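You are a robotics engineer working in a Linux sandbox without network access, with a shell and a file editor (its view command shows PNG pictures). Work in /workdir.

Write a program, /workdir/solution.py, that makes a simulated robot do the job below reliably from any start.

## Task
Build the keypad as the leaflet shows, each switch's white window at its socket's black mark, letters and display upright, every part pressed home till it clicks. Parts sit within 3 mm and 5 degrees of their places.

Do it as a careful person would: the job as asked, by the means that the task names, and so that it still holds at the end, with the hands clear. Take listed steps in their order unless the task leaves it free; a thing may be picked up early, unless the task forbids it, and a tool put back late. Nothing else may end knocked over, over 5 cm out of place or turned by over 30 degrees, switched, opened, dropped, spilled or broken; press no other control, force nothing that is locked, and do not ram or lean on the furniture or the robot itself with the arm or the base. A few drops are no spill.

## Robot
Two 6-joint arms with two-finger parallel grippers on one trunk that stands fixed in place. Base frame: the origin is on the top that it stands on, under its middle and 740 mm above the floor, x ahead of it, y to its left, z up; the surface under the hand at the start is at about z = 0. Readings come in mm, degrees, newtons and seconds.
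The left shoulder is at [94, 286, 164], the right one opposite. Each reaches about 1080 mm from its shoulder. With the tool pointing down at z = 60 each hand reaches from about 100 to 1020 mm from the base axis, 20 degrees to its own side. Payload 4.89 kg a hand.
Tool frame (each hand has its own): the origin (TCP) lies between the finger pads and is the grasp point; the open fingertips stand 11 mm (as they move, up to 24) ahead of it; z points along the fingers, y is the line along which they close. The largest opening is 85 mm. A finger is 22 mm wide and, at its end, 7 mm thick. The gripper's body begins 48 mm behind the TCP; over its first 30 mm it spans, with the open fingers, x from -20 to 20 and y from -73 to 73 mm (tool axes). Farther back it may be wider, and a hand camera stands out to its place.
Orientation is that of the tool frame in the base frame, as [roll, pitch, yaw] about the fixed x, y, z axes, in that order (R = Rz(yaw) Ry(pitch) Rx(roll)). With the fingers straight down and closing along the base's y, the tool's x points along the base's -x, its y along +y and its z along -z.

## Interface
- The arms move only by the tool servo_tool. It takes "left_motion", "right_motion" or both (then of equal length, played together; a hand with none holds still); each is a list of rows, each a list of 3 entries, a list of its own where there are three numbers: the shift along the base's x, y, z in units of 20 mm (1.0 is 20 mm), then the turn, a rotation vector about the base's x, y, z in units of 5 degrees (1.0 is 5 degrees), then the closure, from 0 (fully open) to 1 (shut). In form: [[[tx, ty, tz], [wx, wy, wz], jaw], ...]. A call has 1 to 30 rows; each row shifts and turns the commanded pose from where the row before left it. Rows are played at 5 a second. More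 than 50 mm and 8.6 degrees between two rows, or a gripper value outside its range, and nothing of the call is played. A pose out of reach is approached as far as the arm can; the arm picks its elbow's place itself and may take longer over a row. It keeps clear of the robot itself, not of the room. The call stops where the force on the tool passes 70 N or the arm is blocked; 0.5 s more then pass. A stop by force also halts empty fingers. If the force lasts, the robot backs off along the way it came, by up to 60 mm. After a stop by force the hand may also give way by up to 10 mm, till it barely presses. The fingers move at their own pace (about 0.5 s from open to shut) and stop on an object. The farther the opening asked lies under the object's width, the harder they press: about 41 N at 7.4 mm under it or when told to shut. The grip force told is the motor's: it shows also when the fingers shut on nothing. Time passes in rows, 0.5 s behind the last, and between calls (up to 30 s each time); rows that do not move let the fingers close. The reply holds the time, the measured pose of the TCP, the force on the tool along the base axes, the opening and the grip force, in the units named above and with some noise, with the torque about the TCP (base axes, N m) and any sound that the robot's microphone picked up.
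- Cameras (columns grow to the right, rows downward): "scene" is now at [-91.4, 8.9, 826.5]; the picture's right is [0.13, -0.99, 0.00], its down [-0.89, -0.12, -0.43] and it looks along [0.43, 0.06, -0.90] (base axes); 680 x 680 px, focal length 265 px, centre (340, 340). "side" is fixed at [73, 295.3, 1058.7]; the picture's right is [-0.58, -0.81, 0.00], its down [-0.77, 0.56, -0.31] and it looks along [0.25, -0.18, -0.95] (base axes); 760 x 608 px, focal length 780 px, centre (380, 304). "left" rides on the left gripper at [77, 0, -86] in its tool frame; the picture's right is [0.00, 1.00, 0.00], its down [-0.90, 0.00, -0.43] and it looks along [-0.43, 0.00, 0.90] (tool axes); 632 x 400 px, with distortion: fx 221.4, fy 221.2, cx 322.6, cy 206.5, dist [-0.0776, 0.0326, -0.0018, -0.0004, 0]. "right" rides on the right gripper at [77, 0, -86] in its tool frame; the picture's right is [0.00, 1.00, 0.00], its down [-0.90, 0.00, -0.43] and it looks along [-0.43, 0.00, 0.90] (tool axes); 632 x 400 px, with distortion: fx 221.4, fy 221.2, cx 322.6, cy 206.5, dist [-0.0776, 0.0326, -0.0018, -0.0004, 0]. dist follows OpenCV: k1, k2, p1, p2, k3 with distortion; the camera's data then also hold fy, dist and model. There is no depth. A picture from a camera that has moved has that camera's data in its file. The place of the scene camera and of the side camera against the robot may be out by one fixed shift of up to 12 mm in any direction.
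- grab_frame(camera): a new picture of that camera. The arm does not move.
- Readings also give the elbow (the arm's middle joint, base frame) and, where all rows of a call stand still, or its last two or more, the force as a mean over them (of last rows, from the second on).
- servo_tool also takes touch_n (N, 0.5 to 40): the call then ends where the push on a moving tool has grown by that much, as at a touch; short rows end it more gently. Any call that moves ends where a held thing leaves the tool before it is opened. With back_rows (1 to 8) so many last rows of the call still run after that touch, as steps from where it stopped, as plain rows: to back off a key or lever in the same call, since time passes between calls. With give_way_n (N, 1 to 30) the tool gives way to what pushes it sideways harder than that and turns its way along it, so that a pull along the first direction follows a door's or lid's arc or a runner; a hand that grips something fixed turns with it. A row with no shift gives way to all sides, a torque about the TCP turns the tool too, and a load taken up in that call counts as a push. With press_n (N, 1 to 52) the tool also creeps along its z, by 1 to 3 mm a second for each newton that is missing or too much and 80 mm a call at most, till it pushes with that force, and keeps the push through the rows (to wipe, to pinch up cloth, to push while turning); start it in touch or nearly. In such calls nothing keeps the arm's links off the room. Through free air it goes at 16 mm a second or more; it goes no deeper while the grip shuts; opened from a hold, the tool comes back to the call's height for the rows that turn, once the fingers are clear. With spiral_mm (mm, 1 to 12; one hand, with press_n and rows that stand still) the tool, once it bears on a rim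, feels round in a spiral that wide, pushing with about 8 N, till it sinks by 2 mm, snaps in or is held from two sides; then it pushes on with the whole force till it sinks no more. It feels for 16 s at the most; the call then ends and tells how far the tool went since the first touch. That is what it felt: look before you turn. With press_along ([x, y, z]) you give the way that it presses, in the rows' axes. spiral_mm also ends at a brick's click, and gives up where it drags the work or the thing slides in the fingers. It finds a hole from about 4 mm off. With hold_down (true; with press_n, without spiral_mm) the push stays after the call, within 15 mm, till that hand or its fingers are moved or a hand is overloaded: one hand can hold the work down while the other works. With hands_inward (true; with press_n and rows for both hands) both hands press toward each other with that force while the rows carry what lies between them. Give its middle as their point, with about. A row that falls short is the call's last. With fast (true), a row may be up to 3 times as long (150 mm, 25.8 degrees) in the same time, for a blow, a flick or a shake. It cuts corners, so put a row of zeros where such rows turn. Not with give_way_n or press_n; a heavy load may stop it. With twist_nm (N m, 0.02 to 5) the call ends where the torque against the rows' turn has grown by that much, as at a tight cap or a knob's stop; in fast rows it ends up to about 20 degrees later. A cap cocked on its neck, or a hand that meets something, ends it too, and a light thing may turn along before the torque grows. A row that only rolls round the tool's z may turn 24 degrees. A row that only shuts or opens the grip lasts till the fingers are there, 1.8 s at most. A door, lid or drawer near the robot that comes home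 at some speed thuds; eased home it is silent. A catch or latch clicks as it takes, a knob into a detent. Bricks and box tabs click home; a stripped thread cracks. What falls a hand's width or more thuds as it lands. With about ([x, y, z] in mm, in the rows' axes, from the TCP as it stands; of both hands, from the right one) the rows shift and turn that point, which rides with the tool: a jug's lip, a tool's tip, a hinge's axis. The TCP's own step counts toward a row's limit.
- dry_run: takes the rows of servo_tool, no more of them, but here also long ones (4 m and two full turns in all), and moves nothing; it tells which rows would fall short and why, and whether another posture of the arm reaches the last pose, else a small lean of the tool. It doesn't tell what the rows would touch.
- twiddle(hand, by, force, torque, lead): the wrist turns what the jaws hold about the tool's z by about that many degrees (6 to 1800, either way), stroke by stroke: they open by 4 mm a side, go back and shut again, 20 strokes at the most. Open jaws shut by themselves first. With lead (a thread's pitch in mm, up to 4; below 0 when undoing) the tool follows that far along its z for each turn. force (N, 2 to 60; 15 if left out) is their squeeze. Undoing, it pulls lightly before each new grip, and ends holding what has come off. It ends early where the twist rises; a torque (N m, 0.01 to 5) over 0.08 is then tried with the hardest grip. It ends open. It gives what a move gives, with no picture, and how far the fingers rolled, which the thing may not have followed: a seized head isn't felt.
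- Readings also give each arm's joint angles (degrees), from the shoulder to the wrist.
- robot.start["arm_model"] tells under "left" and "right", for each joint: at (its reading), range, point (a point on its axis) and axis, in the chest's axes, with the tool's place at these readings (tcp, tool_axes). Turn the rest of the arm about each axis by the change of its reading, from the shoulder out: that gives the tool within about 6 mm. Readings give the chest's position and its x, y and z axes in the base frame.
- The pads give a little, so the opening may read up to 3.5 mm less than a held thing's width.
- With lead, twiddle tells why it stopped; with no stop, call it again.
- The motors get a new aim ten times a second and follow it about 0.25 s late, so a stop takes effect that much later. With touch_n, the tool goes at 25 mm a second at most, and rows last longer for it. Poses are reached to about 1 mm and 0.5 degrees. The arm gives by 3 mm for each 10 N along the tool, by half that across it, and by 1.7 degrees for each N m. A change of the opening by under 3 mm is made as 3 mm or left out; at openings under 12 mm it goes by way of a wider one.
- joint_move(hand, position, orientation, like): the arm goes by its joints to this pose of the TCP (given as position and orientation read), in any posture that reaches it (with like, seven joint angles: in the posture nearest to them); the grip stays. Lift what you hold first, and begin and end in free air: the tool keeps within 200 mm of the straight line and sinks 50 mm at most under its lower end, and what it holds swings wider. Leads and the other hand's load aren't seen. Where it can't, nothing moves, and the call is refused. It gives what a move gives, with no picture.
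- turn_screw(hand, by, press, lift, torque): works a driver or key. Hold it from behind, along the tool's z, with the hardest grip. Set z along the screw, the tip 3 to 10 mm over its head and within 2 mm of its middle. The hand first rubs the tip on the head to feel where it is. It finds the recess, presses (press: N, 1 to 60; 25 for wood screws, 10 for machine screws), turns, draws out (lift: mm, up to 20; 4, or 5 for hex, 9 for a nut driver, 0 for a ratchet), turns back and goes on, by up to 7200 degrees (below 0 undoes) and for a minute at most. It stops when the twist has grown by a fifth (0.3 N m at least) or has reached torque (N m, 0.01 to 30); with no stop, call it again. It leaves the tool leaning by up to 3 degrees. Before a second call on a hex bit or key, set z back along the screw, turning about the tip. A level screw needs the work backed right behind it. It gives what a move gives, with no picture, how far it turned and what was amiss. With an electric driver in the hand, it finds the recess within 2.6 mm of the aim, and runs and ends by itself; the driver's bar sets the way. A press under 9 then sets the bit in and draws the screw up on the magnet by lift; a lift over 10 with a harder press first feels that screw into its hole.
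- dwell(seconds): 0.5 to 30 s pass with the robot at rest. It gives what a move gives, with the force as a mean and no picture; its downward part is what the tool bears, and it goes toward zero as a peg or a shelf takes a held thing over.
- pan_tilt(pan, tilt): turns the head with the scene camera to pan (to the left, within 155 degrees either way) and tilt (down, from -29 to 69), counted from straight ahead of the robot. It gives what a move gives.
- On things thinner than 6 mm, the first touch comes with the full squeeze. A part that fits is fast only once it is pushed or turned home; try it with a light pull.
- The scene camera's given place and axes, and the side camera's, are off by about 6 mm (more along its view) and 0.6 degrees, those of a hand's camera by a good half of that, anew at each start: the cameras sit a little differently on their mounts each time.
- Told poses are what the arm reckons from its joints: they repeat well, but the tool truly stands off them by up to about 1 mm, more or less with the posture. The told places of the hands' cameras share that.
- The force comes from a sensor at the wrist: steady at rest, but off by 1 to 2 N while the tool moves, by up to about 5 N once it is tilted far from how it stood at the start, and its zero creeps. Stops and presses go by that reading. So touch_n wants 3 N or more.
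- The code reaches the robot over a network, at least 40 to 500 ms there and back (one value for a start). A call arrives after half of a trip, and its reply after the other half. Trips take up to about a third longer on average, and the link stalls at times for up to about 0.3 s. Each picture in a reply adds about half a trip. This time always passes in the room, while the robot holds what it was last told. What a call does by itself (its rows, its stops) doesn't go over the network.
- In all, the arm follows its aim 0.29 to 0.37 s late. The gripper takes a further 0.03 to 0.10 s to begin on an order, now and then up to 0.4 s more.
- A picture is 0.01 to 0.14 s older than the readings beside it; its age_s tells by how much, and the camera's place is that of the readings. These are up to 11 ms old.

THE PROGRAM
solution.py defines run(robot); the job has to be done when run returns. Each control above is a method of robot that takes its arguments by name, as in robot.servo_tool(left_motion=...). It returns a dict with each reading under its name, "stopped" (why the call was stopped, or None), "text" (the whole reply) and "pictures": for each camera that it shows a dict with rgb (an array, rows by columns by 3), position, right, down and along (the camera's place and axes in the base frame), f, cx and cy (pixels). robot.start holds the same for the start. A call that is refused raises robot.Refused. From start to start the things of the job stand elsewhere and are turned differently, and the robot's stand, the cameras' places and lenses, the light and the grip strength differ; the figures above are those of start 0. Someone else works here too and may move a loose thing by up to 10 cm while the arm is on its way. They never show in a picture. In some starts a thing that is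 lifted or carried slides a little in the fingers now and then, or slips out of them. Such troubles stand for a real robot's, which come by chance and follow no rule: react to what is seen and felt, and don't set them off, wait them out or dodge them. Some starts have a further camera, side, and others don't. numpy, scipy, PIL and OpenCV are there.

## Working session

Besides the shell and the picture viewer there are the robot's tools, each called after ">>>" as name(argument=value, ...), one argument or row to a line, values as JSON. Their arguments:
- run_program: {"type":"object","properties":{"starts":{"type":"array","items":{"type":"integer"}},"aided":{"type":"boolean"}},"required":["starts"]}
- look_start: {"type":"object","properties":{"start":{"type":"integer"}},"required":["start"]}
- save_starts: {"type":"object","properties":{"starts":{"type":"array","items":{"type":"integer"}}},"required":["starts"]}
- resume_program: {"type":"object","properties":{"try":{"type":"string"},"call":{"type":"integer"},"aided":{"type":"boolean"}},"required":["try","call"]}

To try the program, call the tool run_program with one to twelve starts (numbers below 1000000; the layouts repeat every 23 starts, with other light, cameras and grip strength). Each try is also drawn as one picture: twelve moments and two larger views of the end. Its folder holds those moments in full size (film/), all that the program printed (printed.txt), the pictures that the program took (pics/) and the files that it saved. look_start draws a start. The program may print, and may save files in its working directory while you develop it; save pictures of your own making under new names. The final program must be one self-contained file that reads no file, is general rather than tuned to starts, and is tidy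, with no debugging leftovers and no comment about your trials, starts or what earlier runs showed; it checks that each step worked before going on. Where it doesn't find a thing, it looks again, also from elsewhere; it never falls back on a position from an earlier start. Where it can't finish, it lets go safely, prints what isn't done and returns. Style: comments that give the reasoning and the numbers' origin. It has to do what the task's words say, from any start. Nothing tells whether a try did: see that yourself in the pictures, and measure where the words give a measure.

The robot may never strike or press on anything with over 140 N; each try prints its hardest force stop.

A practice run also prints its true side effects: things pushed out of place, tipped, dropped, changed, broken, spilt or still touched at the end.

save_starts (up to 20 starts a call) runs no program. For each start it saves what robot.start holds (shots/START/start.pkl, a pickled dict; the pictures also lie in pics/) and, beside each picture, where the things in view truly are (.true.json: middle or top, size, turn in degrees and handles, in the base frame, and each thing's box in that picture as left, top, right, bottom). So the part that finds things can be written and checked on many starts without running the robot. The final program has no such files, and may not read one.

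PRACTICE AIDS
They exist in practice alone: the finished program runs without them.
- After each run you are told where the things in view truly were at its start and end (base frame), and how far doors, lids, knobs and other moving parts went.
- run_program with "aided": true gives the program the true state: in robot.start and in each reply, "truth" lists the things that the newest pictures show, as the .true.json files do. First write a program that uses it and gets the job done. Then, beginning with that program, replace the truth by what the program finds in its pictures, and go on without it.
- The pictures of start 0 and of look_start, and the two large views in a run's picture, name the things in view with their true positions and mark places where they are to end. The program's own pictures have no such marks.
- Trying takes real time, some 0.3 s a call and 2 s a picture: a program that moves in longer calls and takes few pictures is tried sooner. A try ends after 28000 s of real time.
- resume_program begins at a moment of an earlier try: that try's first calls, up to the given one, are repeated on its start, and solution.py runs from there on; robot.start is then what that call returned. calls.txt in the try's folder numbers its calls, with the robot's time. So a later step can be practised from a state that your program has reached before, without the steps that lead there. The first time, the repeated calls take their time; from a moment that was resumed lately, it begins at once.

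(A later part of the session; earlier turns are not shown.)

```bash
cd /workdir; cat src/60_parts.py; sed -n 1,200p src/65_find.py
```

```text
# --------------------------------------------------------------- what the parts look like
# A part's frame lies under the middle of its foot; y points to a switch's window and to the top of
# any lettering, so a part in its place has the case's axes. Sizes come from close-up pictures.

BODY, LIGHT, DARK, CYAN = range(4)          # paints

# Outlines of the bold sans-serif capitals, 141 units high; a bar sets a hole apart.
LETTERS = {
    "A": "113,0 101,36 47,36 35,0 5,0 56,141 91,141 142,0|74,119 54,58 94,58",
    "D": "139,72 131,33 107,9 71,0 14,0 14,141 65,141 97,137 120,123 134,101"
         "|110,72 107,92 98,106 83,115 64,118 43,118 43,23 68,23 85,26 98,36 107,52",
    "F": "43,118 43,74 115,74 115,52 43,52 43,0 14,0 14,141 118,141 118,118",
    "H": "104.6,0 104.6,60.4 43.2,60.4 43.2,0 13.7,0 13.7,140.9 43.2,140.9 43.2,84.8 104.6,84.8 104.6,140.9 "
         "134.1,140.9 134.1,0",
    "J": "52,-2 33,0 19,8 9,20 3,38 32,42 39,26 53,21 66,27 70,44 70,118 42,118 42,141 100,141 100,45 97,25 87,10 72,1",
    "K": "111,0 61,65 43,51 43,0 14,0 14,141 43,141 43,77 107,141 141,141 81,81 146,0",
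    "L": "14,0 14,141 43,141 43,23 119,23 119,0",
    "S": "129,41 125,22 113,9 94,1 68,-2 44,0 26,8 13,20 6,37 34,41 39,32 46,25 69,20 92,25 100,39 96,49 86,55 "
         "62,62 40,68 28,73 20,80 14,90 12,104 16,120 27,133 44,140 69,143 92,141 108,135 119,124 125,108 96,104 "
         "87,118 68,122 48,118 41,105 44,96 52,90 75,84 104,76 118,68 126,56"}

EVEN_LETTERS = ("H", "S")       # these look almost the same turned half round


def block(x0, x1, y0, y1, z):
    return np.array([[x0, y0, z], [x1, y0, z], [x1, y1, z], [x0, y1, z]], float)


def square(width, z):
    return block(-width / 2, width / 2, -width / 2, width / 2, z)


def circle(diameter, z, count=16):
    angles = np.linspace(0, 2 * np.pi, count, endpoint=False)
    return np.c_[diameter / 2 * np.cos(angles), diameter / 2 * np.sin(angles), np.full(count, z)]


def lettering(letter, z):
    """A letter 7.5 mm high, centred on the cap."""
    loops = [np.array([spot.split(",") for spot in loop.split()], float) for loop in LETTERS[letter].split("|")]
    middle = (loops[0].min(0) + loops[0].max(0)) / 2
    return [np.c_[(loop - middle) * 7.5 / 141, np.full(len(loop), z)] for loop in loops]


class Shape:
    """A part as a stack of convex solids with flat faces, and the tilts at which it can lie still."""

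    def __init__(self, kind, solids, marks, tilts, round_=False, letter=None):
        """solids: (lower outline, upper outline, paint). marks: (outlines, paint, the solid that bears it)."""
        self.kind, self.tilts, self.round, self.letter = kind, tilts, round_, letter
        faces = []
        for number, (low, high, paint) in enumerate(solids):
            sides = [np.array([low[k - 1], low[k], high[k], high[k - 1]]) for k in range(len(low))]
            faces += [([face], paint, number) for face in sides + [low[::-1], high]]
        faces += marks
        self.paints, self.solid = (np.array([face[k] for face in faces]) for k in (1, 2))
        self.levels = np.array([[low[0, 2], high[0, 2]] for low, high, _ in solids])
        self.corners = np.concatenate([loop for face in faces for loop in face[0]])
        ends = iter(np.cumsum([0] + [len(loop) for face in faces for loop in face[0]]))
        self.loops = [[slice(start := next(ends), start + len(loop)) for loop in face[0]] for face in faces]
        self.anchors = np.array([face[0][0][0] for face in faces])
        areas = np.array([np.cross(face[0][0], np.roll(face[0][0], -1, 0)).sum(0) for face in faces])
        self.normals = areas * np.where(np.arange(len(faces)) < len(faces) - len(marks), 1,
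                                        np.sign((areas * self.anchors).sum(1)))[:, None]
        self.middle = np.array([0, 0, self.corners[:, 2].max() / 2])
        self.half = np.abs(self.corners - self.middle).max(0)

    def faces_seen(self, eye):
        """The faces turned to an eye (part frame), the farthest solid's first."""
        front = np.flatnonzero(((eye - self.anchors) * self.normals).sum(1) > 0)
        away = np.maximum(self.levels[:, 0] - eye[2], eye[2] - self.levels[:, 1])
        return front[np.argsort(-away[self.solid[front]], kind="stable")]

    def lowest(self, frame):
        return apply(frame, self.corners)[:, 2].min()

    def at_rest(self, middle, yaw, tilt, spin):
        return level(*middle, yaw) @ pose(turn=(0, tilt, 0)) @ level(0, 0, 0, spin) @ pose(-self.middle)


# A switch stands on its thin pin, and falls over easily onto one of its flanks.
SWITCH = Shape("switch",
               [(circle(4, 0, 6), circle(4, 3.4, 6), BODY), (square(13.7, 3.4), square(13.7, 8), BODY),
                (square(15.6, 8), square(15.6, 9), BODY), (square(14.6, 9), square(14, 12.6), BODY),
                (square(14, 12.6), square(12.4, 14.6), BODY), (square(3, 14.6), square(3, 18.1), LIGHT)],
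               [([block(-4, 4, 3.6, 6, 14.6)], LIGHT, 4),
                ([np.array([[-4, 7.25, 9.9], [4, 7.25, 9.9], [4, 7.05, 12.6], [-4, 7.05, 12.6]])], LIGHT, 3),
                ([block(-2.1, 2.1, -0.65, 0.65, 18.2)], LIGHT, 5), ([block(-0.65, 0.65, -2.1, 2.1, 18.2)], LIGHT, 5)],
               (0, 32, 77, 101, 144))
DISPLAY = Shape("display", [(block(-20, 20, -10, 10, 0), block(-20, 20, -10, 10, 12), BODY)],
                [([block(-16.2, 16.2, -7, -4.5, 12)], CYAN, 0), ([block(-15.3, 15.3, -1.3, 4.9, 12)], LIGHT, 0)],
                (0, 90, 180))
KNOB = Shape("knob", [(circle(21.8, 0), circle(21.8, 15), BODY), (circle(21.8, 15), circle(19.8, 16), BODY)],
             [([circle(6.5, 0)[::-1] - [0, 0, 0.01]], DARK, 0)], (0, 90, 180), round_=True)


def cap(letter, paint):
    return Shape("cap", [(square(18, 0), square(16.4, 8), BODY), (square(16.4, 8), square(13.4, 12), BODY)],
                 [(lettering(letter, 12.1), paint, 1), ([square(5, -0.01)], DARK, 0)], (0, 100, 180), letter=letter)


CAPS = {"blue": cap("A", LIGHT), "white": cap("S", DARK), "pink": cap("D", LIGHT), "yellow": cap("F", DARK),
        "green": cap("H", LIGHT), "red": cap("J", LIGHT), "orange": cap("K", DARK), "purple": cap("L", LIGHT)}
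HUES = {"red": 3, "orange": 22, "yellow": 42, "green": 122, "teal": 178, "blue": 222, "purple": 268, "pink": 335}
CYAN_HUE = 200


def shapes_of(colour):
    """The kit's shapes in a colour. The knobs' gold is too near yellow and orange to tell by hue."""
    shapes = [SWITCH] * (colour in HUES) + [KNOB] * (colour in ("yellow", "orange")) + [DISPLAY] * (colour == "black")
    return shapes + ([CAPS[colour]] if colour in CAPS else [])


# How each kind goes in, as felt with the wrist. home: its foot's height over the plate when it has
# clicked. rest: how far over home it stands in its place unpressed. rim: the same if it misses.
# grip: how far up the part the fingertips stay, clear of the plate and the frame. aside: their
# shift toward the case's +x, which keeps the 22 mm wide fingers off the neighbour fitted before.
Seat = namedtuple("Seat", "home rest rim grip aside")
# The pads end 2 mm short of the fingertips. With those under 8 mm up a switch, they meet the plate
# before it is home; over 10 mm up, the pads are on its chamfer and squeeze it out.
SEATS = {"switch": Seat(-8.0, 1.2, 4.8, 8.7, 1.5), "cap": Seat(6.3, 1.2, 3.7, 1.8, 2.8),
         "display": Seat(0.0, 1.0, 2.7, 5.0, 0.0), "knob": Seat(2.7, 1.2, 10.3, 5.0, 0.0)}

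# The leaflet's steps in their order; keys are counted from the left, the display being on top.
Step = namedtuple("Step", "name colour shape at")
STEPS = ([Step(f"the {colour} switch", colour, SWITCH, at) for colour, at in
          zip(("red", "yellow", "green", "blue", "purple", "orange", "teal", "pink"), SOCKETS)]
         + [Step("the display", "black", DISPLAY, DISPLAY_AT)]
         + [Step(f"the {colour} cap", colour, shape, at) for (colour, shape), at in zip(CAPS.items(), SOCKETS)]
         + [Step(f"the {side} knob", "yellow", KNOB, at) for side, at in zip(HANDS, SHAFTS)])


# ------------------------------------------------------------------- finding the parts

WOOD_TINT = np.array([0.165, -0.23])        # of the bench, against the white plate
TRAY_HALF = np.array([78.5, 22.5, 7.0])


class Blob:
    """A patch of a picture that stands out from the wood."""

    def __init__(self, view, room, colour, pixels, is_cut):
        self.colour, self.is_cut = colour, is_cut
        self.hull = hull_of(pixels)
        self.place = view.on_plane(middle_of(self.hull), 9)[0]      # a part's middle is some 9 mm up
        if room.case_box().hides(view.eye, self.place[None])[0]:
            self.place = view.on_plane(middle_of(self.hull), PLATE_Z + 9)[0]
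        elif any(tray.hides(view.eye, self.place[None])[0] for tray in room.trays()):
            self.place = view.on_plane(middle_of(self.hull), 2 * TRAY_HALF[2] + 4)[0]
        elif room.case_box().hides(view.eye, self.place[None] - 8 * UP)[0]:
            self.is_cut = True
        self.range = norm(self.place - view.eye)
        # Its size across the line of sight, in mm; half a pixel all round belongs to it too.
        rays = view.rays(np.concatenate([self.hull + step for step in itertools.product((-0.5, 0.5), repeat=2)]))
        outline = Box.rod(view.eye, self.place, 0).local(view.eye + rays * self.range)[:, :2].astype(np.float32)
        self.narrow, self.long = sorted(cv2.minAreaRect(outline)[1])
        self.fill = len(pixels) / (cv2.contourArea(self.hull) + cv2.arcLength(self.hull, True) / 2 + 1)
        self.frame = None       # a tray's pose


def middle_of(outline):
    moments = cv2.moments(hull_of(outline))
    return np.array([moments["m10"], moments["m01"]]) / moments["m00"] if moments["m00"] else outline.mean(0)


def hue_of(rgb, white):
    balanced = np.float32(rgb / np.exp([white[0], 0, white[1]]))
    return cv2.cvtColor(balanced.reshape(-1, 1, 3), cv2.COLOR_RGB2HSV)[:, 0, 0].reshape(balanced.shape[:-1])


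def colour_masks(view, white):
    """Which pixels are coloured, grey and dark, and their hues. white is the camera's tint of the white plate."""
    smooth = cv2.GaussianBlur(view.rgb.astype(np.float32), (0, 0), 0.6)
    # Glare greys the wood and shadows darken it, so grey and dark are judged against the 100 mm around.
    small = cv2.resize(view.rgb, None, fx=0.25, fy=0.25, interpolation=cv2.INTER_AREA)
    span = 2 * int(np.clip(50 * view.focal[0] / view.eye[2] / 4, 2, 20)) + 1
    around = cv2.resize(cv2.medianBlur(small, span), view.rgb.shape[1::-1])
    tints = tint(smooth) - white
    woodiness, usual = (t @ WOOD_TINT / (WOOD_TINT @ WOOD_TINT) for t in (tints, tint(around) - white))
    is_coloured = norm(tints - np.clip(woodiness, 0, 1.6)[..., None] * WOOD_TINT, axis=-1) > 0.24
    is_grey = ~is_coloured & (woodiness < 0.48 * np.clip(usual, 0.6, 1.1))
    is_dark = ~is_coloured & (smooth[..., 0] < 0.42 * around[..., 0])
    return is_coloured, is_grey, is_dark, hue_of(smooth, white)


def hull_of(pixels):
    return cv2.convexHull(np.float32(pixels))[:, 0]


def silhouette(view, points):
    """The pixels that a convex thing with these corners covers."""
    outline = np.round(hull_of(view.project(points))).astype(np.int32)
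    return cv2.fillConvexPoly(np.zeros(view.rgb.shape[:2], np.uint8), outline, 1) > 0


def shows_colour(view, white, step, frame):
    """Whether a picture has the colour of a step's part where that part would be.

    A coloured part fills 0.4 of its outline or more, what would show in its stead under 0.2. The
    white cap (0.75) has to outdo the plate round the yellow switch (0.5). The display is known by its cyan bar.
    """
    is_coloured, _, is_dark, hues = colour_masks(view, white)
    corners = apply(frame, block(-17, 17, -9, -2.5, 12) if step.shape is DISPLAY else step.shape.corners)
    inside = silhouette(view, corners[corners[:, 2] > PLATE_Z - 1])
    if step.colour == "white":
        fits, least = ~is_coloured & ~is_dark, 0.62
    else:
        fits, least = is_coloured & (np.abs(wrapped(hues - HUES.get(step.colour, CYAN_HUE))) < 18), 0.28
    shows_colour.share = fits[inside].mean() if inside.any() else 0  # dev
    return fits[inside].sum() > least * inside.sum()


def without_fitted(view, room, is_coloured, hues):
    """The coloured pixels less those of the keypad itself, so that a part dropped on it still shows."""
    own_hues = {**HUES, "black": CYAN_HUE, "white": HUES["yellow"]}     # the yellow switch shows under the white cap
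    covers = [(room.fitted_box(step), own_hues[step.colour]) for step in room.fitted]
    covers.append((room.fittings()[0], HUES["green"]))                  # the board in the display's frame
    loose, covered = is_coloured.copy(), np.zeros_like(is_coloured)
    for box, hue in covers:
        corners = apply(box.frame, (box.half + 2.5) * list(itertools.product((-1, 1), repeat=3)))
        if view.sees(corners, border=-20).any():
            cover = silhouette(view, corners)
            loose &= ~cover | (np.abs(wrapped(hues - hue)) > 32)
            covered |= cover
    # Where two colours meet, a fringe of a third is left.
    return loose & (~covered | (cv2.morphologyEx(loose.astype(np.uint8), cv2.MORPH_OPEN, np.ones((5, 5))) > 0))


def find_blobs(view, white, room):
    """The blobs on the bench and on the case that have the size of a part or of a foam tray."""
    rows, columns = view.rgb.shape[:2]
    samples = grid(np.arange(1, columns + 2, 3.0), np.arange(1, rows + 2, 3.0), 0)[..., :2]
    ground = view.on_plane(samples, 2)
    beside_case = room.shows(view, ground, border=-3)
    # A part at the leaflet's foot shows against its lower margin, where there is no colour.
    near = beside_case | room.shows(view, view.on_plane(samples, 15), border=-3)
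    for box in (room.case_box(), *room.fittings()):
        beside_case[beside_case] = ~Box(box.frame, box.half + 2).hides(view.eye, ground[beside_case])
    on_tray = np.zeros_like(near)
    for tray in room.trays():
        on_tray |= Box(tray.frame @ pose(TRAY_HALF[2] * UP), (*TRAY_HALF[:2] - 6, 0.1)).hides(view.eye, ground)
    near, beside_case, on_tray = (np.kron(m.reshape(-1, (columns + 3) // 3), np.ones((3, 3), bool))[:rows, :columns]
                                  for m in (near, beside_case, on_tray))
    is_coloured, is_grey, is_dark, hues = colour_masks(view, white)
    # Orange that blurs into white looks like wood, but there is no wood on a tray.
    is_coloured |= on_tray & ~is_grey & ~is_dark & (cv2.dilate(is_coloured.astype(np.uint8), np.ones((7, 7))) > 0)
    is_bluish = is_coloured & (np.abs(hues - 220) < 55)
    blobs = []
    # The black display comes with its grey and bluish glints and its cyan bar.
    for colour, mask, usable, least, most in (("black", is_grey | is_dark | is_bluish, beside_case, 26, 58),
                                              (None, without_fitted(view, room, is_coloured, hues), near, 11, 40),
                                              ("white", is_grey & ~is_dark, beside_case, 13, 36)):
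        rim = cv2.erode(usable.astype(np.uint8), np.ones((3, 3)), borderValue=0) == 0
        _, labels, stats, _ = cv2.connectedComponentsWithStats((mask & usable).astype(np.uint8))
        for number in sorted(np.flatnonzero(stats[1:, 4] >= 14) + 1, key=lambda k: -stats[k, 4]):
            x, y, width, height, _ = stats[number]
            pixels = np.argwhere(labels[y:y + height, x:x + width] == number)[:, ::-1] + [x, y]
            inside = pixels[:, 1], pixels[:, 0]
            blob = Blob(view, room, colour, pixels, rim[inside].any())
            if colour is None:
                hue = hue_of(view.rgb[inside].mean(0), white)
                blob.colour = min(HUES, key=lambda name: abs(wrapped(hue - HUES[name])))
            if colour == "black" and (is_dark[inside].mean() < 0.15 or is_bluish[inside].mean() > 0.45):
                continue
            if least < blob.long < most and blob.narrow > 9 and blob.fill > 0.4:
                # A glint on a part, or the fringe where it meets the wood, is no part of its own.
                if all(norm(blob.place - other.place) > max(14, other.long / 2) for other in blobs if other.frame is None):
                    blobs.append(blob)
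            elif colour == "white" and not blob.is_cut:
                middle, sides, yaw = cv2.minAreaRect(view.on_plane(blob.hull, 12)[:, :2].astype(np.float32))
                if np.all(np.abs(sorted(sides, reverse=True) - 2 * TRAY_HALF[:2] - 4) < 13):
                    blob.colour, blob.place = "tray", np.r_[middle, TRAY_HALF[2]]
                    blob.frame = level(*blob.place, yaw + 90 * (sides[0] < sides[1]))
                    blobs.append(blob)
    return blobs


class Patch:
    """The piece of a picture round a part, to be compared with drawings of that part."""

    # For each paint, how much a face resists getting darker, paler and changed in hue: shade and
    # glare do the first two, and nothing the third. Thin dark letters blur into their ground.
    STIFFNESS = np.array([(0.07, 0.2, 1), (0.15, 3, 3), (0.1, 0.2, 0.2), (0.1, 0.3, 1)])
    FINE = 4        # drawings are made this many times finer than the picture

    def __init__(self, view, outline, span=60):
        """outline: pixels that bound the part. span: the most pixels to work with."""
        self.view, self.middle = view, middle_of(outline)
        extent = np.ptp(outline, axis=0)
        self.scale = min(1.0, span / (1.3 * extent.max() + 8))
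        self.size = np.ceil((1.3 * extent + 8) * self.scale).astype(int)
        self.corner = np.round((outline.min(0) + outline.max(0) - self.size / self.scale) / 2)
        warp = np.c_[np.eye(2) / self.scale, self.corner]
        smooth = cv2.GaussianBlur(view.rgb.astype(np.float32), (0, 0), 0.6 / self.scale)
        image = cv2.warpAffine(smooth, warp, tuple(self.size), flags=cv2.INTER_LINEAR | cv2.WARP_INVERSE_MAP,
                               borderMode=cv2.BORDER_REPLICATE)
        self.blur = np.hypot(0.6, 0.7 * self.scale)          # ours and the lens's
        corners = np.round((outline - self.corner) * self.scale).astype(np.int32)
        inside = cv2.fillConvexPoly(np.zeros(self.size[::-1], np.uint8), corners, 1)
        shown = np.ones_like(inside)
        spots = view.on_plane(grid(*map(np.arange, self.size), 0)[..., :2] / self.scale + self.corner, 9)
        for screen in view.screens:
            hidden = screen.hides(view.eye, spots).reshape(shown.shape)
            if (inside & shown)[~hidden].sum() > 0.3 * inside.sum():        # else too little would be left
                shown[hidden] = 0
        body = np.median(image[inside & shown > 0], axis=0)
        inside = cv2.dilate(inside, cv2.getStructuringElement(cv2.MORPH_ELLIPSE, (5, 5))) | 1 - shown
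        behind = cv2.inpaint(np.round(image).astype(np.uint8), inside, 2, cv2.INPAINT_TELEA)
        behind = np.where(inside[..., None], behind, image)
        unit = np.percentile(image.max(2), 90)
        self.shown = np.flatnonzero(shown)
        self.image, self.behind = image[shown > 0] / unit, behind[shown > 0] / unit
        self.paints = np.array([body / unit, (1, 1, 1), (0.3, 0.3, 0.3), (0.35, 0.75, 0.9)])
        axes = [np.linalg.qr(np.c_[paint, (1, 1, 1.001), (1, -1, 0)])[0].T for paint in self.paints]
        self.stiffness = self.STIFFNESS[..., None] * axes
        self.contrast = ((self.image - self.behind) ** 2).sum()
        self.cell = np.kron(np.arange(self.size.prod()).reshape(self.size[::-1]), np.ones((self.FINE,) * 2, int)).ravel()

    @classmethod
    def around(cls, view, shape, frame, margin):
        """The patch where a part is expected, give or take margin pixels."""
        pixels = view.project(apply(frame, shape.corners))
        grown = np.concatenate([pixels + step for step in circle(2 * margin, 0, 8)[:, :2]])
        return cls(view, hull_of(grown))

    def misfit(self, shape, frame):
        """Picture less drawing. Light and glints vary, so each face takes the colour that fits it best."""
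        faces = shape.faces_seen(apply(inv(frame), self.view.eye))
        pixels = ((self.view.project(apply(frame, shape.corners)) - self.corner) * self.scale + 0.5) * self.FINE - 0.5
        pixels = np.round(16 * pixels).astype(np.int32)
```

```bash
cd /workdir; sed -n 201,400p src/65_find.py; cat src/80_grasp.py
```

```text
        canvas = np.zeros(self.size[::-1] * self.FINE, np.uint8)
        for number, face in enumerate(faces, 1):
            cv2.fillPoly(canvas, [pixels[loop] for loop in shape.loops[face]], number, shift=4)
        count = len(faces) + 1
        cover = np.bincount(self.cell * count + canvas.ravel(), minlength=self.size.prod() * count)
        cover = cover.astype(np.float32).reshape(*self.size[::-1], count) / self.FINE ** 2
        cover = cv2.GaussianBlur(cover, (5, 5), self.blur).reshape(-1, count)[self.shown]
        wanted, cover, paints = self.image - cover[:, :1] * self.behind, cover[:, 1:], shape.paints[faces]
        wanted -= cover @ self.paints[paints]
        springs = self.stiffness[paints] * np.sqrt(cover.sum(0) + 5)[:, None, None]
        system = np.kron(cover.T @ cover, np.eye(3)).reshape(count - 1, 3, count - 1, 3)
        system[np.arange(count - 1), :, np.arange(count - 1)] += springs.transpose(0, 2, 1) @ springs
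        tints = np.linalg.solve(system.reshape(3 * count - 3, -1), (cover.T @ wanted).ravel()).reshape(-1, 3)
        self.drawing = self.image - wanted + cover @ tints  # dev
        strain = np.zeros((len(shape.paints), 3))
        strain[faces] = (springs @ tints[..., None])[..., 0]
        return np.r_[wanted - cover @ tints, strain].ravel()


def refine(shape, patches, frame, slack, rounds=6):
    """Improves a part's pose against the patches (Levenberg-Marquardt); gives it with its cost.

    slack: how far it may shift along and turn about the base's axes before that costs as much as noise.
    """
    middle, slack = apply(frame, shape.middle), np.array(slack, float)
    free = np.flatnonzero(slack)
    nudge = np.array([0.2, 0.2, 0.2, 1.5, 1.5, 1.5])

    def placed(x):
        return pose(x[:3] + middle, x[3:]) @ pose(-middle) @ frame

    def misfit(x):      # 0.15: a pixel's noise, allowing for what neighbouring pixels share
        return np.concatenate([patch.misfit(shape, placed(x)) for patch in patches] + [0.15 * x[free] / slack[free]])

    x = np.zeros(6)
    errors = misfit(x)
    for _ in range(rounds):
        slopes = np.array([(misfit(x + nudge * np.eye(6)[k]) - misfit(x - nudge * np.eye(6)[k])) / 2 for k in free])
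        step = np.zeros(6)
        step[free] = -np.linalg.solve(slopes @ slopes.T + 1e-4 * np.eye(len(free)), slopes @ errors) * nudge[free]
        tries = [(misfit(x + share * step), share) for share in (0.4, 1, 2.2)]
        better, share = min(tries, key=lambda t: t[0] @ t[0])
        gain = 1 - (better @ better) / (errors @ errors)
        if gain > 0:
            x, errors = x + share * step, better
        if gain < 0.003:
            break
    return placed(x), errors @ errors


def centred(shape, frame, patches):
    """The frame shifted so that the part's outline has its middle where the patches have theirs."""
    system, right = 1e-3 * np.eye(3), np.zeros(3)
    for patch in patches:
        view = patch.view
        drawn, seen = view.rays([middle_of(view.project(apply(frame, shape.corners))), patch.middle])
        across = np.eye(3) - np.outer(seen, seen)
        system += across
        right += across @ (seen - drawn) * norm(apply(frame, shape.middle) - view.eye)
    return moved(frame, np.linalg.solve(system, right))


def track(views, shape, frame, slack):
    """A part's pose near where it is expected, and the share of what is there that it leaves unexplained."""
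    for margin in (2.5, 0.5):
        patches = [Patch.around(view, shape, frame, margin) for view in views]
        frame, cost = refine(shape, patches, frame, slack)
    track.debug = patches  # dev
    return frame, cost / sum(patch.contrast for patch in patches)


@cache
def inked(letter):
    """A cap's letter, blurred as by the lens, at 25 pixels to the mm."""
    canvas = np.zeros((400, 400), np.float32)
    cv2.fillPoly(canvas, [np.int32(16 * (25 * loop[:, :2] + 199.5)) for loop in lettering(letter, 0)], 1, shift=4)
    return cv2.GaussianBlur(canvas, (0, 0), 25 * 0.4)


def ink_at(letter, spots):
    return map_coordinates(inked(letter), [25 * spots[..., 1] + 199.5, 25 * spots[..., 0] + 199.5], order=1)


def legibility(view, shape, frame):
    """How well a cap's top matches its letter standing as the frame says, give or take 1.5 mm; 1 at best."""
    wide, narrow = (grid(steps, steps, 12.1) for steps in (np.arange(-6, 6.1, 0.25), np.arange(-4.5, 4.6, 0.25)))
    photo = view.sample(view.rgb.mean(2, dtype=np.float32), apply(frame, wide))
    ink = 1 if LIGHT in shape.paints else -1
    return cv2.matchTemplate(photo, ink * ink_at(shape.letter, narrow), cv2.TM_CCOEFF_NORMED).max()


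def uprightness(view, letter, frame):
    """About 1 if the letter on a cap stands as the frame says, and -1 if it stands on its head.

    H and S differ from themselves turned half round by a fraction of a pixel. What is left when the
    turned picture is taken from the picture shows just that, whatever the blur and the light.
    """
    steps = np.linspace(-5, 5, 41)
    spots = grid(steps * 0.85, steps, 12.1)
    brightness = view.rgb.mean(2)
    left, top = np.maximum(view.project(apply(frame, spots)).min((0, 1)).astype(int) - 8, 0)

    def photo(shift):
        pixels = view.project(apply(frame, spots + [*shift, 0])) - [left, top]
        return map_coordinates(brightness[top:top + 70, left:left + 70], pixels.T[::-1], order=3, mode="nearest")

    def drawing(shift):
        return ink_at(letter, spots + [*shift, 0]).T

    def halves(sample):
        """What stays and what changes in a half turn about the best middle, light's slope apart."""
        def changing(x):
            image = sample(x[:2]) + (spots[..., :2] @ x[2:]).T
            return (image - image[::-1, ::-1]).ravel()
        fit = least_squares(changing, np.full(4, 0.01))
        image = sample(fit.x[:2])
        return (image + image[::-1, ::-1] - 2 * image.mean()).ravel(), fit.fun

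    (even, odd), (drawn_even, drawn_odd) = halves(photo), halves(drawing)
    return (odd @ drawn_odd / (drawn_odd @ drawn_odd)) / (even @ drawn_even / (drawn_even @ drawn_even))


def hovering(shape, frame, floors):
    """How far a part is over the nearest of the heights that it may be lying at."""
    return min((shape.lowest(frame) - floor for floor in floors), key=abs)


def grounded(shape, frame, floors):
    """The frame put level and down on its floor, if it is nearly so."""
    if tilt_of(frame) < 8:
        frame = shape.at_rest(apply(frame, shape.middle), yaw_of(frame), 0, 0)
    over = hovering(shape, frame, floors)
    return moved(frame, -over * UP) if abs(over) < (2 if len(floors) > 1 else 4) else frame


def recognise(sightings, colour, place, floors):
    """What a thing is and how it lies, from (view, its outline there) in two pictures or more.

    Gives the shape, its frame, the share left unexplained, and by what share the next best answer
    fits worse.
    """
    rough, exact = ([Patch(view, outline, span) for view, outline in sightings] for span in (26, 60))
    trials = []
    for shape in shapes_of(colour):
        place = apply(centred(shape, shape.at_rest(place, 0, 0, 0), rough), shape.middle)
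        rests = [(tilt, (0, 90, 180, 270) if tilt % 180 and not shape.round else (0,)) for tilt in shape.tilts]
        if shape is SWITCH and len(floors) > 1:     # a hole can hold it corner down, or on its head
            rests += [(90, (45, 135, 225, 315)), (180, (0,))]
        for tilt, spins in rests:
            tipped = tilt % 180 > 0
            yaws = range(0, 360, 18) if tipped or not shape.round else (0,)
            frames = [centred(shape, shape.at_rest(place, yaw, tilt, spin), rough) for yaw in yaws for spin in spins]
            costs = [sum((patch.misfit(shape, frame) ** 2).sum() for patch in rough) for frame in frames]
            trials += [(shape, frames[k]) for k in np.argsort(costs)[:3]]
    slack = (9, 9, 9, 2, 2, 90)
    trials = [(shape, *refine(shape, rough, frame, (9, 9, 9, 0, 0, 90), rounds=3)) for shape, frame in trials]
    trials = [(shape, *refine(shape, exact, frame, slack, rounds=3))
              for shape, frame, _ in sorted(trials, key=lambda t: t[2])[:5]]
    shape, frame, cost = min(trials, key=lambda t: t[2])
    leads = [c / cost - 1 for s, f, c in trials if s is not shape or f[:3, 2] @ frame[:3, 2] < 0.95]
    recognise.debug = exact, [(t[0].kind, round(tilt_of(t[1])), round(t[2] / cost, 2)) for t in trials]  # dev

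    views, is_even = [view for view, _ in sightings], shape.letter in EVEN_LETTERS
    over = hovering(shape, frame, floors)
    if abs(over) > 1.5 and PLATE_Z not in floors:       # an outline may lack a flank that mirrors the wood
        frame = min((track(views, shape, start, slack) for start in (frame, moved(frame, -over * UP))),
                    key=lambda t: t[1])[0]
    exact = [Patch.around(view, shape, frame, 0.5) for view in views]
    spins = (0,) if shape.round else (0, 180) if shape is DISPLAY else (0, 90) if is_even else (0, 90, 180, 270)
    frames = [frame @ level(0, 0, 0, spin) for spin in spins]
    stands = tilt_of(frame) < 45        # of a part that has to be stood up first, the spin does not matter yet
    if stands and shape.letter:         # a letter is read by itself, so that the cap's surroundings cannot sway it
        scores = [np.mean([legibility(view, shape, turned) for view in views]) for turned in frames]
        frames = [frames[np.argmax(scores)]]
        leads.append(4 * np.diff(sorted(scores))[-1])       # D and K match themselves turned by 0.1 less
    turns = sorted((refine(shape, exact, turned, slack) for turned in frames), key=lambda t: t[1])
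    frame, cost = turns[0]
    leads += [c / cost - 1 for _, c in turns[1:] if stands]
    if stands and is_even:
        upright = np.mean([np.clip(uprightness(view, shape.letter, frame), -1, 1) for view in views])
        frame = frame @ level(0, 0, 0, 180 * (upright < 0))
        leads.append(abs(upright))
    return shape, frame, cost / sum(patch.contrast for patch in exact), min(leads, default=1.0)


# ------------------------------------------------------------------ choosing a grasp
# A hold is a part's pose in the tool frame. Parts are always taken and set down straight from above,
# by way of a gate: the same pose, high enough for the hand's camera to see both part and place.

FINGER_PLAY = 4.5       # between each finger and the part as the hand comes down, and as it leaves
LEANS = (0, -14, 14, -27, 27, -39, 39, -50, 50)
Grasp = namedtuple("Grasp", "hand hold width rest")     # rest: the pose to set it down in; None if it can be fitted


def gate(tool):
    return moved(tool, 40 * UP)


def fitting_tools(step, hold):
    """Tool poses in the case's frame that put a held part home; a round one may be turned any way."""
    spins = range(0, 360, 15) if step.shape.round else (0,)
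    return [level(*step.at, SEATS[step.shape.kind].home, spin) @ inv(hold) for spin in spins]


def pressing_tools(step, lean):
    """Tool poses in the case's frame that put the shut fingers' tips on top of a part at home."""
    top = SEATS[step.shape.kind].home + 2 * step.shape.middle[2]
    return [level(*step.at, top, yaw) @ pose(turn=(0, lean, 0)) @ FINGERS_DOWN @ pose((0, 0, -fingertip(0)))
            for yaw in range(0, 360, 30)]


def width_in(shape, hold):
    return np.ptp(apply(hold, shape.corners)[:, 1])


def fitting_holds(shape):
    """The holds in which a part can be pressed home, each with a cost.

    There is no room for fingers between the keys, so these close across the row. A lean gives
    the pads less of the part, and a switch has none to spare.
    """
    seat = SEATS[shape.kind]
    spins = range(0, 360, 15) if shape.round else (0, 90, 180, 270) if shape is DISPLAY else (0, 180)
    for spin, lean in itertools.product(spins, (0,) if shape is SWITCH else (0, -10, 10)):
        height = seat.grip + 0.8 * FINGER_HALF * abs(np.sin(np.radians(lean)))      # for the tips' lower corner
        tool = level(seat.aside, 0, height, spin) @ pose(turn=(0, lean, 0)) @ FINGERS_DOWN
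        width = width_in(shape, inv(tool))
        yield inv(tool @ pose((0, 0, -fingertip(width)))), 4 * abs(lean) + 2 * width


def carrying_holds(shape, frame):
    """Holds in which to move a part that cannot be fitted as it lies, each with a resting pose and a cost.

    With the fingers closing along the line that it has tipped about, a change of the hand's lean
    sets it down more upright. Any other hold only gets it out of a tight corner. A flat part is
    let go 20 degrees early and falls onto its face, since fingers that lean more would miss it.
    """
    early = 0 if shape is SWITCH else 20
    middle, tilt = apply(frame, shape.middle), tilt_of(frame)
    tipped = 10 < tilt < 170
    heading = np.degrees(np.arctan2(frame[1, 2], frame[0, 2])) if tipped else yaw_of(frame)
    for yaw, lean, aside in itertools.product(range(0, 360, 15), LEANS, (0, -4, 4, -8, 8)):
        tool = level(*middle, heading + yaw) @ pose(turn=(0, lean, 0)) @ FINGERS_DOWN
        hold = inv(tool) @ frame
        is_square = np.abs(hold[1, :3]).max() > 0.97 or shape.round and abs(hold[1, 2]) < 0.2
        # A display on its back has to go over its long edge; off the short one it would fall back.
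        can_turn = is_square and (yaw % 180 == 0 if tipped else shape is not DISPLAY or yaw % 180 == 90)
        for new_tilt in [t + early for t in shape.tilts if can_turn and 10 + early < tilt - t < 105] + [tilt]:
            turn = (new_tilt - tilt) * (-1 if tipped and yaw else 1)
            if abs(lean + turn) > 56:
                continue
            # Both poses with the part's middle at the origin, to see how deep the fingers may go.
            tools = [pose(turn=(0, angle, 0)) @ FINGERS_DOWN for angle in (lean, lean + turn)]
            deepest = min((-shape.lowest(t @ hold) - 2 + aside * t[2, 0] - FINGER_HALF * abs(t[2, 0])) / -t[2, 2]
                          for t in tools)
            left_to_do = 0 if new_tilt < 25 else 0.7 if new_tilt < 45 else 1.2 if new_tilt < 125 else 2.2
            # The tips go well past a switch's flange, which is about its middle, or end level with it.
            for depth in {min(deepest, most) for most in (4.5, 0.4)} if deepest > -3 else ():
                shifted = pose((-aside, 0, fingertip(width_in(shape, hold)) - depth)) @ hold
                rest = moved(tools[1] @ hold, -shape.lowest(tools[1] @ hold) * UP)
                yield shifted, rest, (150 * left_to_do + 200 * (new_tilt == tilt) + 200 * (not is_square)
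                                      + max(abs(lean), abs(lean + turn)) - 12 * depth + 0.7 * aside ** 2
                                      + width_in(shape, hold))


class Planner:
    """Chooses the hand, the hold and, where a part must be turned or moved first, a place for that."""

    def __init__(self, hands):
        self.hands, self.room = hands, hands.room

    def room_for(self, hand, tools, opening, boxes):
        """The room that the arm has at each tool pose and at its gate."""
        postures = np.array([posture_of(hand, t) for tool in tools for t in (tool, gate(tool))])
        return self.hands.room_at(hand, postures, opening, 1.0, boxes, loaded=False).reshape(-1, 2).min(1)

    def travel(self, hand, tools):
        return np.array([norm((posture_of(hand, tool) - self.hands.posture(hand)) * POSTURE_MM) for tool in tools])

    def on_case(self, hand, tools, width):
        """Those of some tool poses in the case's frame that the hand can take, the best first."""
        placed = [self.room.case @ tool for tool in tools]
        room = self.room_for(hand, placed, width + 2 * FINGER_PLAY, self.room.tall_boxes())
        order = np.argsort(0.02 * self.travel(hand, placed) - np.minimum(room, 15))
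        return [tools[k] for k in order if room[k] > 0]

    def resting_poses(self, hand, shape, hold, rest, near):
        """Free places on the bench, within easy reach of both arms, to set a part down in the pose rest."""
        places = grid(np.arange(200, 601, 25), np.arange(-450, 451, 25), 9).reshape(-1, 3)
        tall = self.room.tall_boxes()
        free = np.min([box.distance(places) - 70 * any(box.frame is t.frame for t in tall) for box in
                       self.room.boxes()[len(tall):] + tall]
                      + [norm(places - SHOULDER * m * [1, 1, 0], axis=1) - 230 for m in MIRROR.values()], axis=0)
        cost = 0.3 * norm(places - near, axis=1) + 0.1 * np.abs(places[:, 1]) - 6 * np.minimum(free, 65)
        places = [places[k] for k in np.argsort(cost)[:40:3] if free[k] > 30]
        rests = [level(*place[:2], 0, yaw) @ rest for place in places for yaw in range(0, 360, 30)]
        if not rests:
            return []
        tools = [rest @ inv(hold) for rest in rests]
        room = self.room_for(hand, tools, width_in(shape, hold) + 2 * FINGER_PLAY, self.room.boxes())
        leans = np.array([np.abs(posture_of(hand, tool)[3:] - [0, 90, 0]) @ [1, 1.5, 0.2] for tool in tools])
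        order = np.argsort(np.arange(len(rests)) // 12 * 10 + leans + 0.03 * self.travel(hand, tools))
        return [rests[k] for k in order if room[k] > 0]

    def grasps(self, spot, step):
        """The grasps that there is room for, the best first."""
        shape, frame, boxes = spot.shape, spot.frame, self.room.boxes(but=spot)
        fitting = [(hold, None, cost) for hold, cost in fitting_holds(shape)] * bool(tilt_of(frame) < 45)
        for options in (fitting, carrying_holds(shape, frame)):
            options, ranked = list(options), []
            tools = np.array([frame @ inv(hold) for hold, _, _ in options]).reshape(-1, 4, 4)
            widths = np.array([width_in(shape, hold) for hold, _, _ in options])
            costs = np.array([cost for _, _, cost in options])
            for failed in spot.failed:      # next try another lean, and soon another line to close along
                costs += 50 * (np.einsum("nij,ij->n", tools[:, :3, :3], failed[:3, :3]) > 2.95)
                costs += 110 * (np.abs(tools[:, :3, 1] @ failed[:3, 1]) > 0.95)
            for hand, width in itertools.product(HANDS, set(np.ceil(widths))):
                chosen = np.flatnonzero(np.ceil(widths) == width)
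                room = self.room_for(hand, tools[chosen], width + 2 * FINGER_PLAY, boxes)
                reach = norm(spot.place - SHOULDER * MIRROR[hand])      # a stretched arm is less exact
                extra = (30 * (hand != self.hands.active) + 0.3 * max(0, reach - 550) - 4 * np.minimum(room, 5)
                         + 0.01 * self.travel(hand, tools[chosen]))
                ranked += [(costs[k] + more, hand, k) for k, more, fits in zip(chosen, extra, room > 0) if fits]
            for cost, hand, k in sorted(ranked):
                hold, rest, _ = options[k]
                if self.room_for(hand, [tools[k]], widths[k], boxes)[0] < 0:
                    continue        # the fingers would close on a neighbour as well
                if rest is None and cost < 260 and self.on_case(hand, fitting_tools(step, hold), widths[k]):
                    yield Grasp(hand, hold, widths[k], None)
                elif rest is not None and self.resting_poses(hand, shape, hold, rest, spot.place):
                    yield Grasp(hand, hold, widths[k], rest)
```

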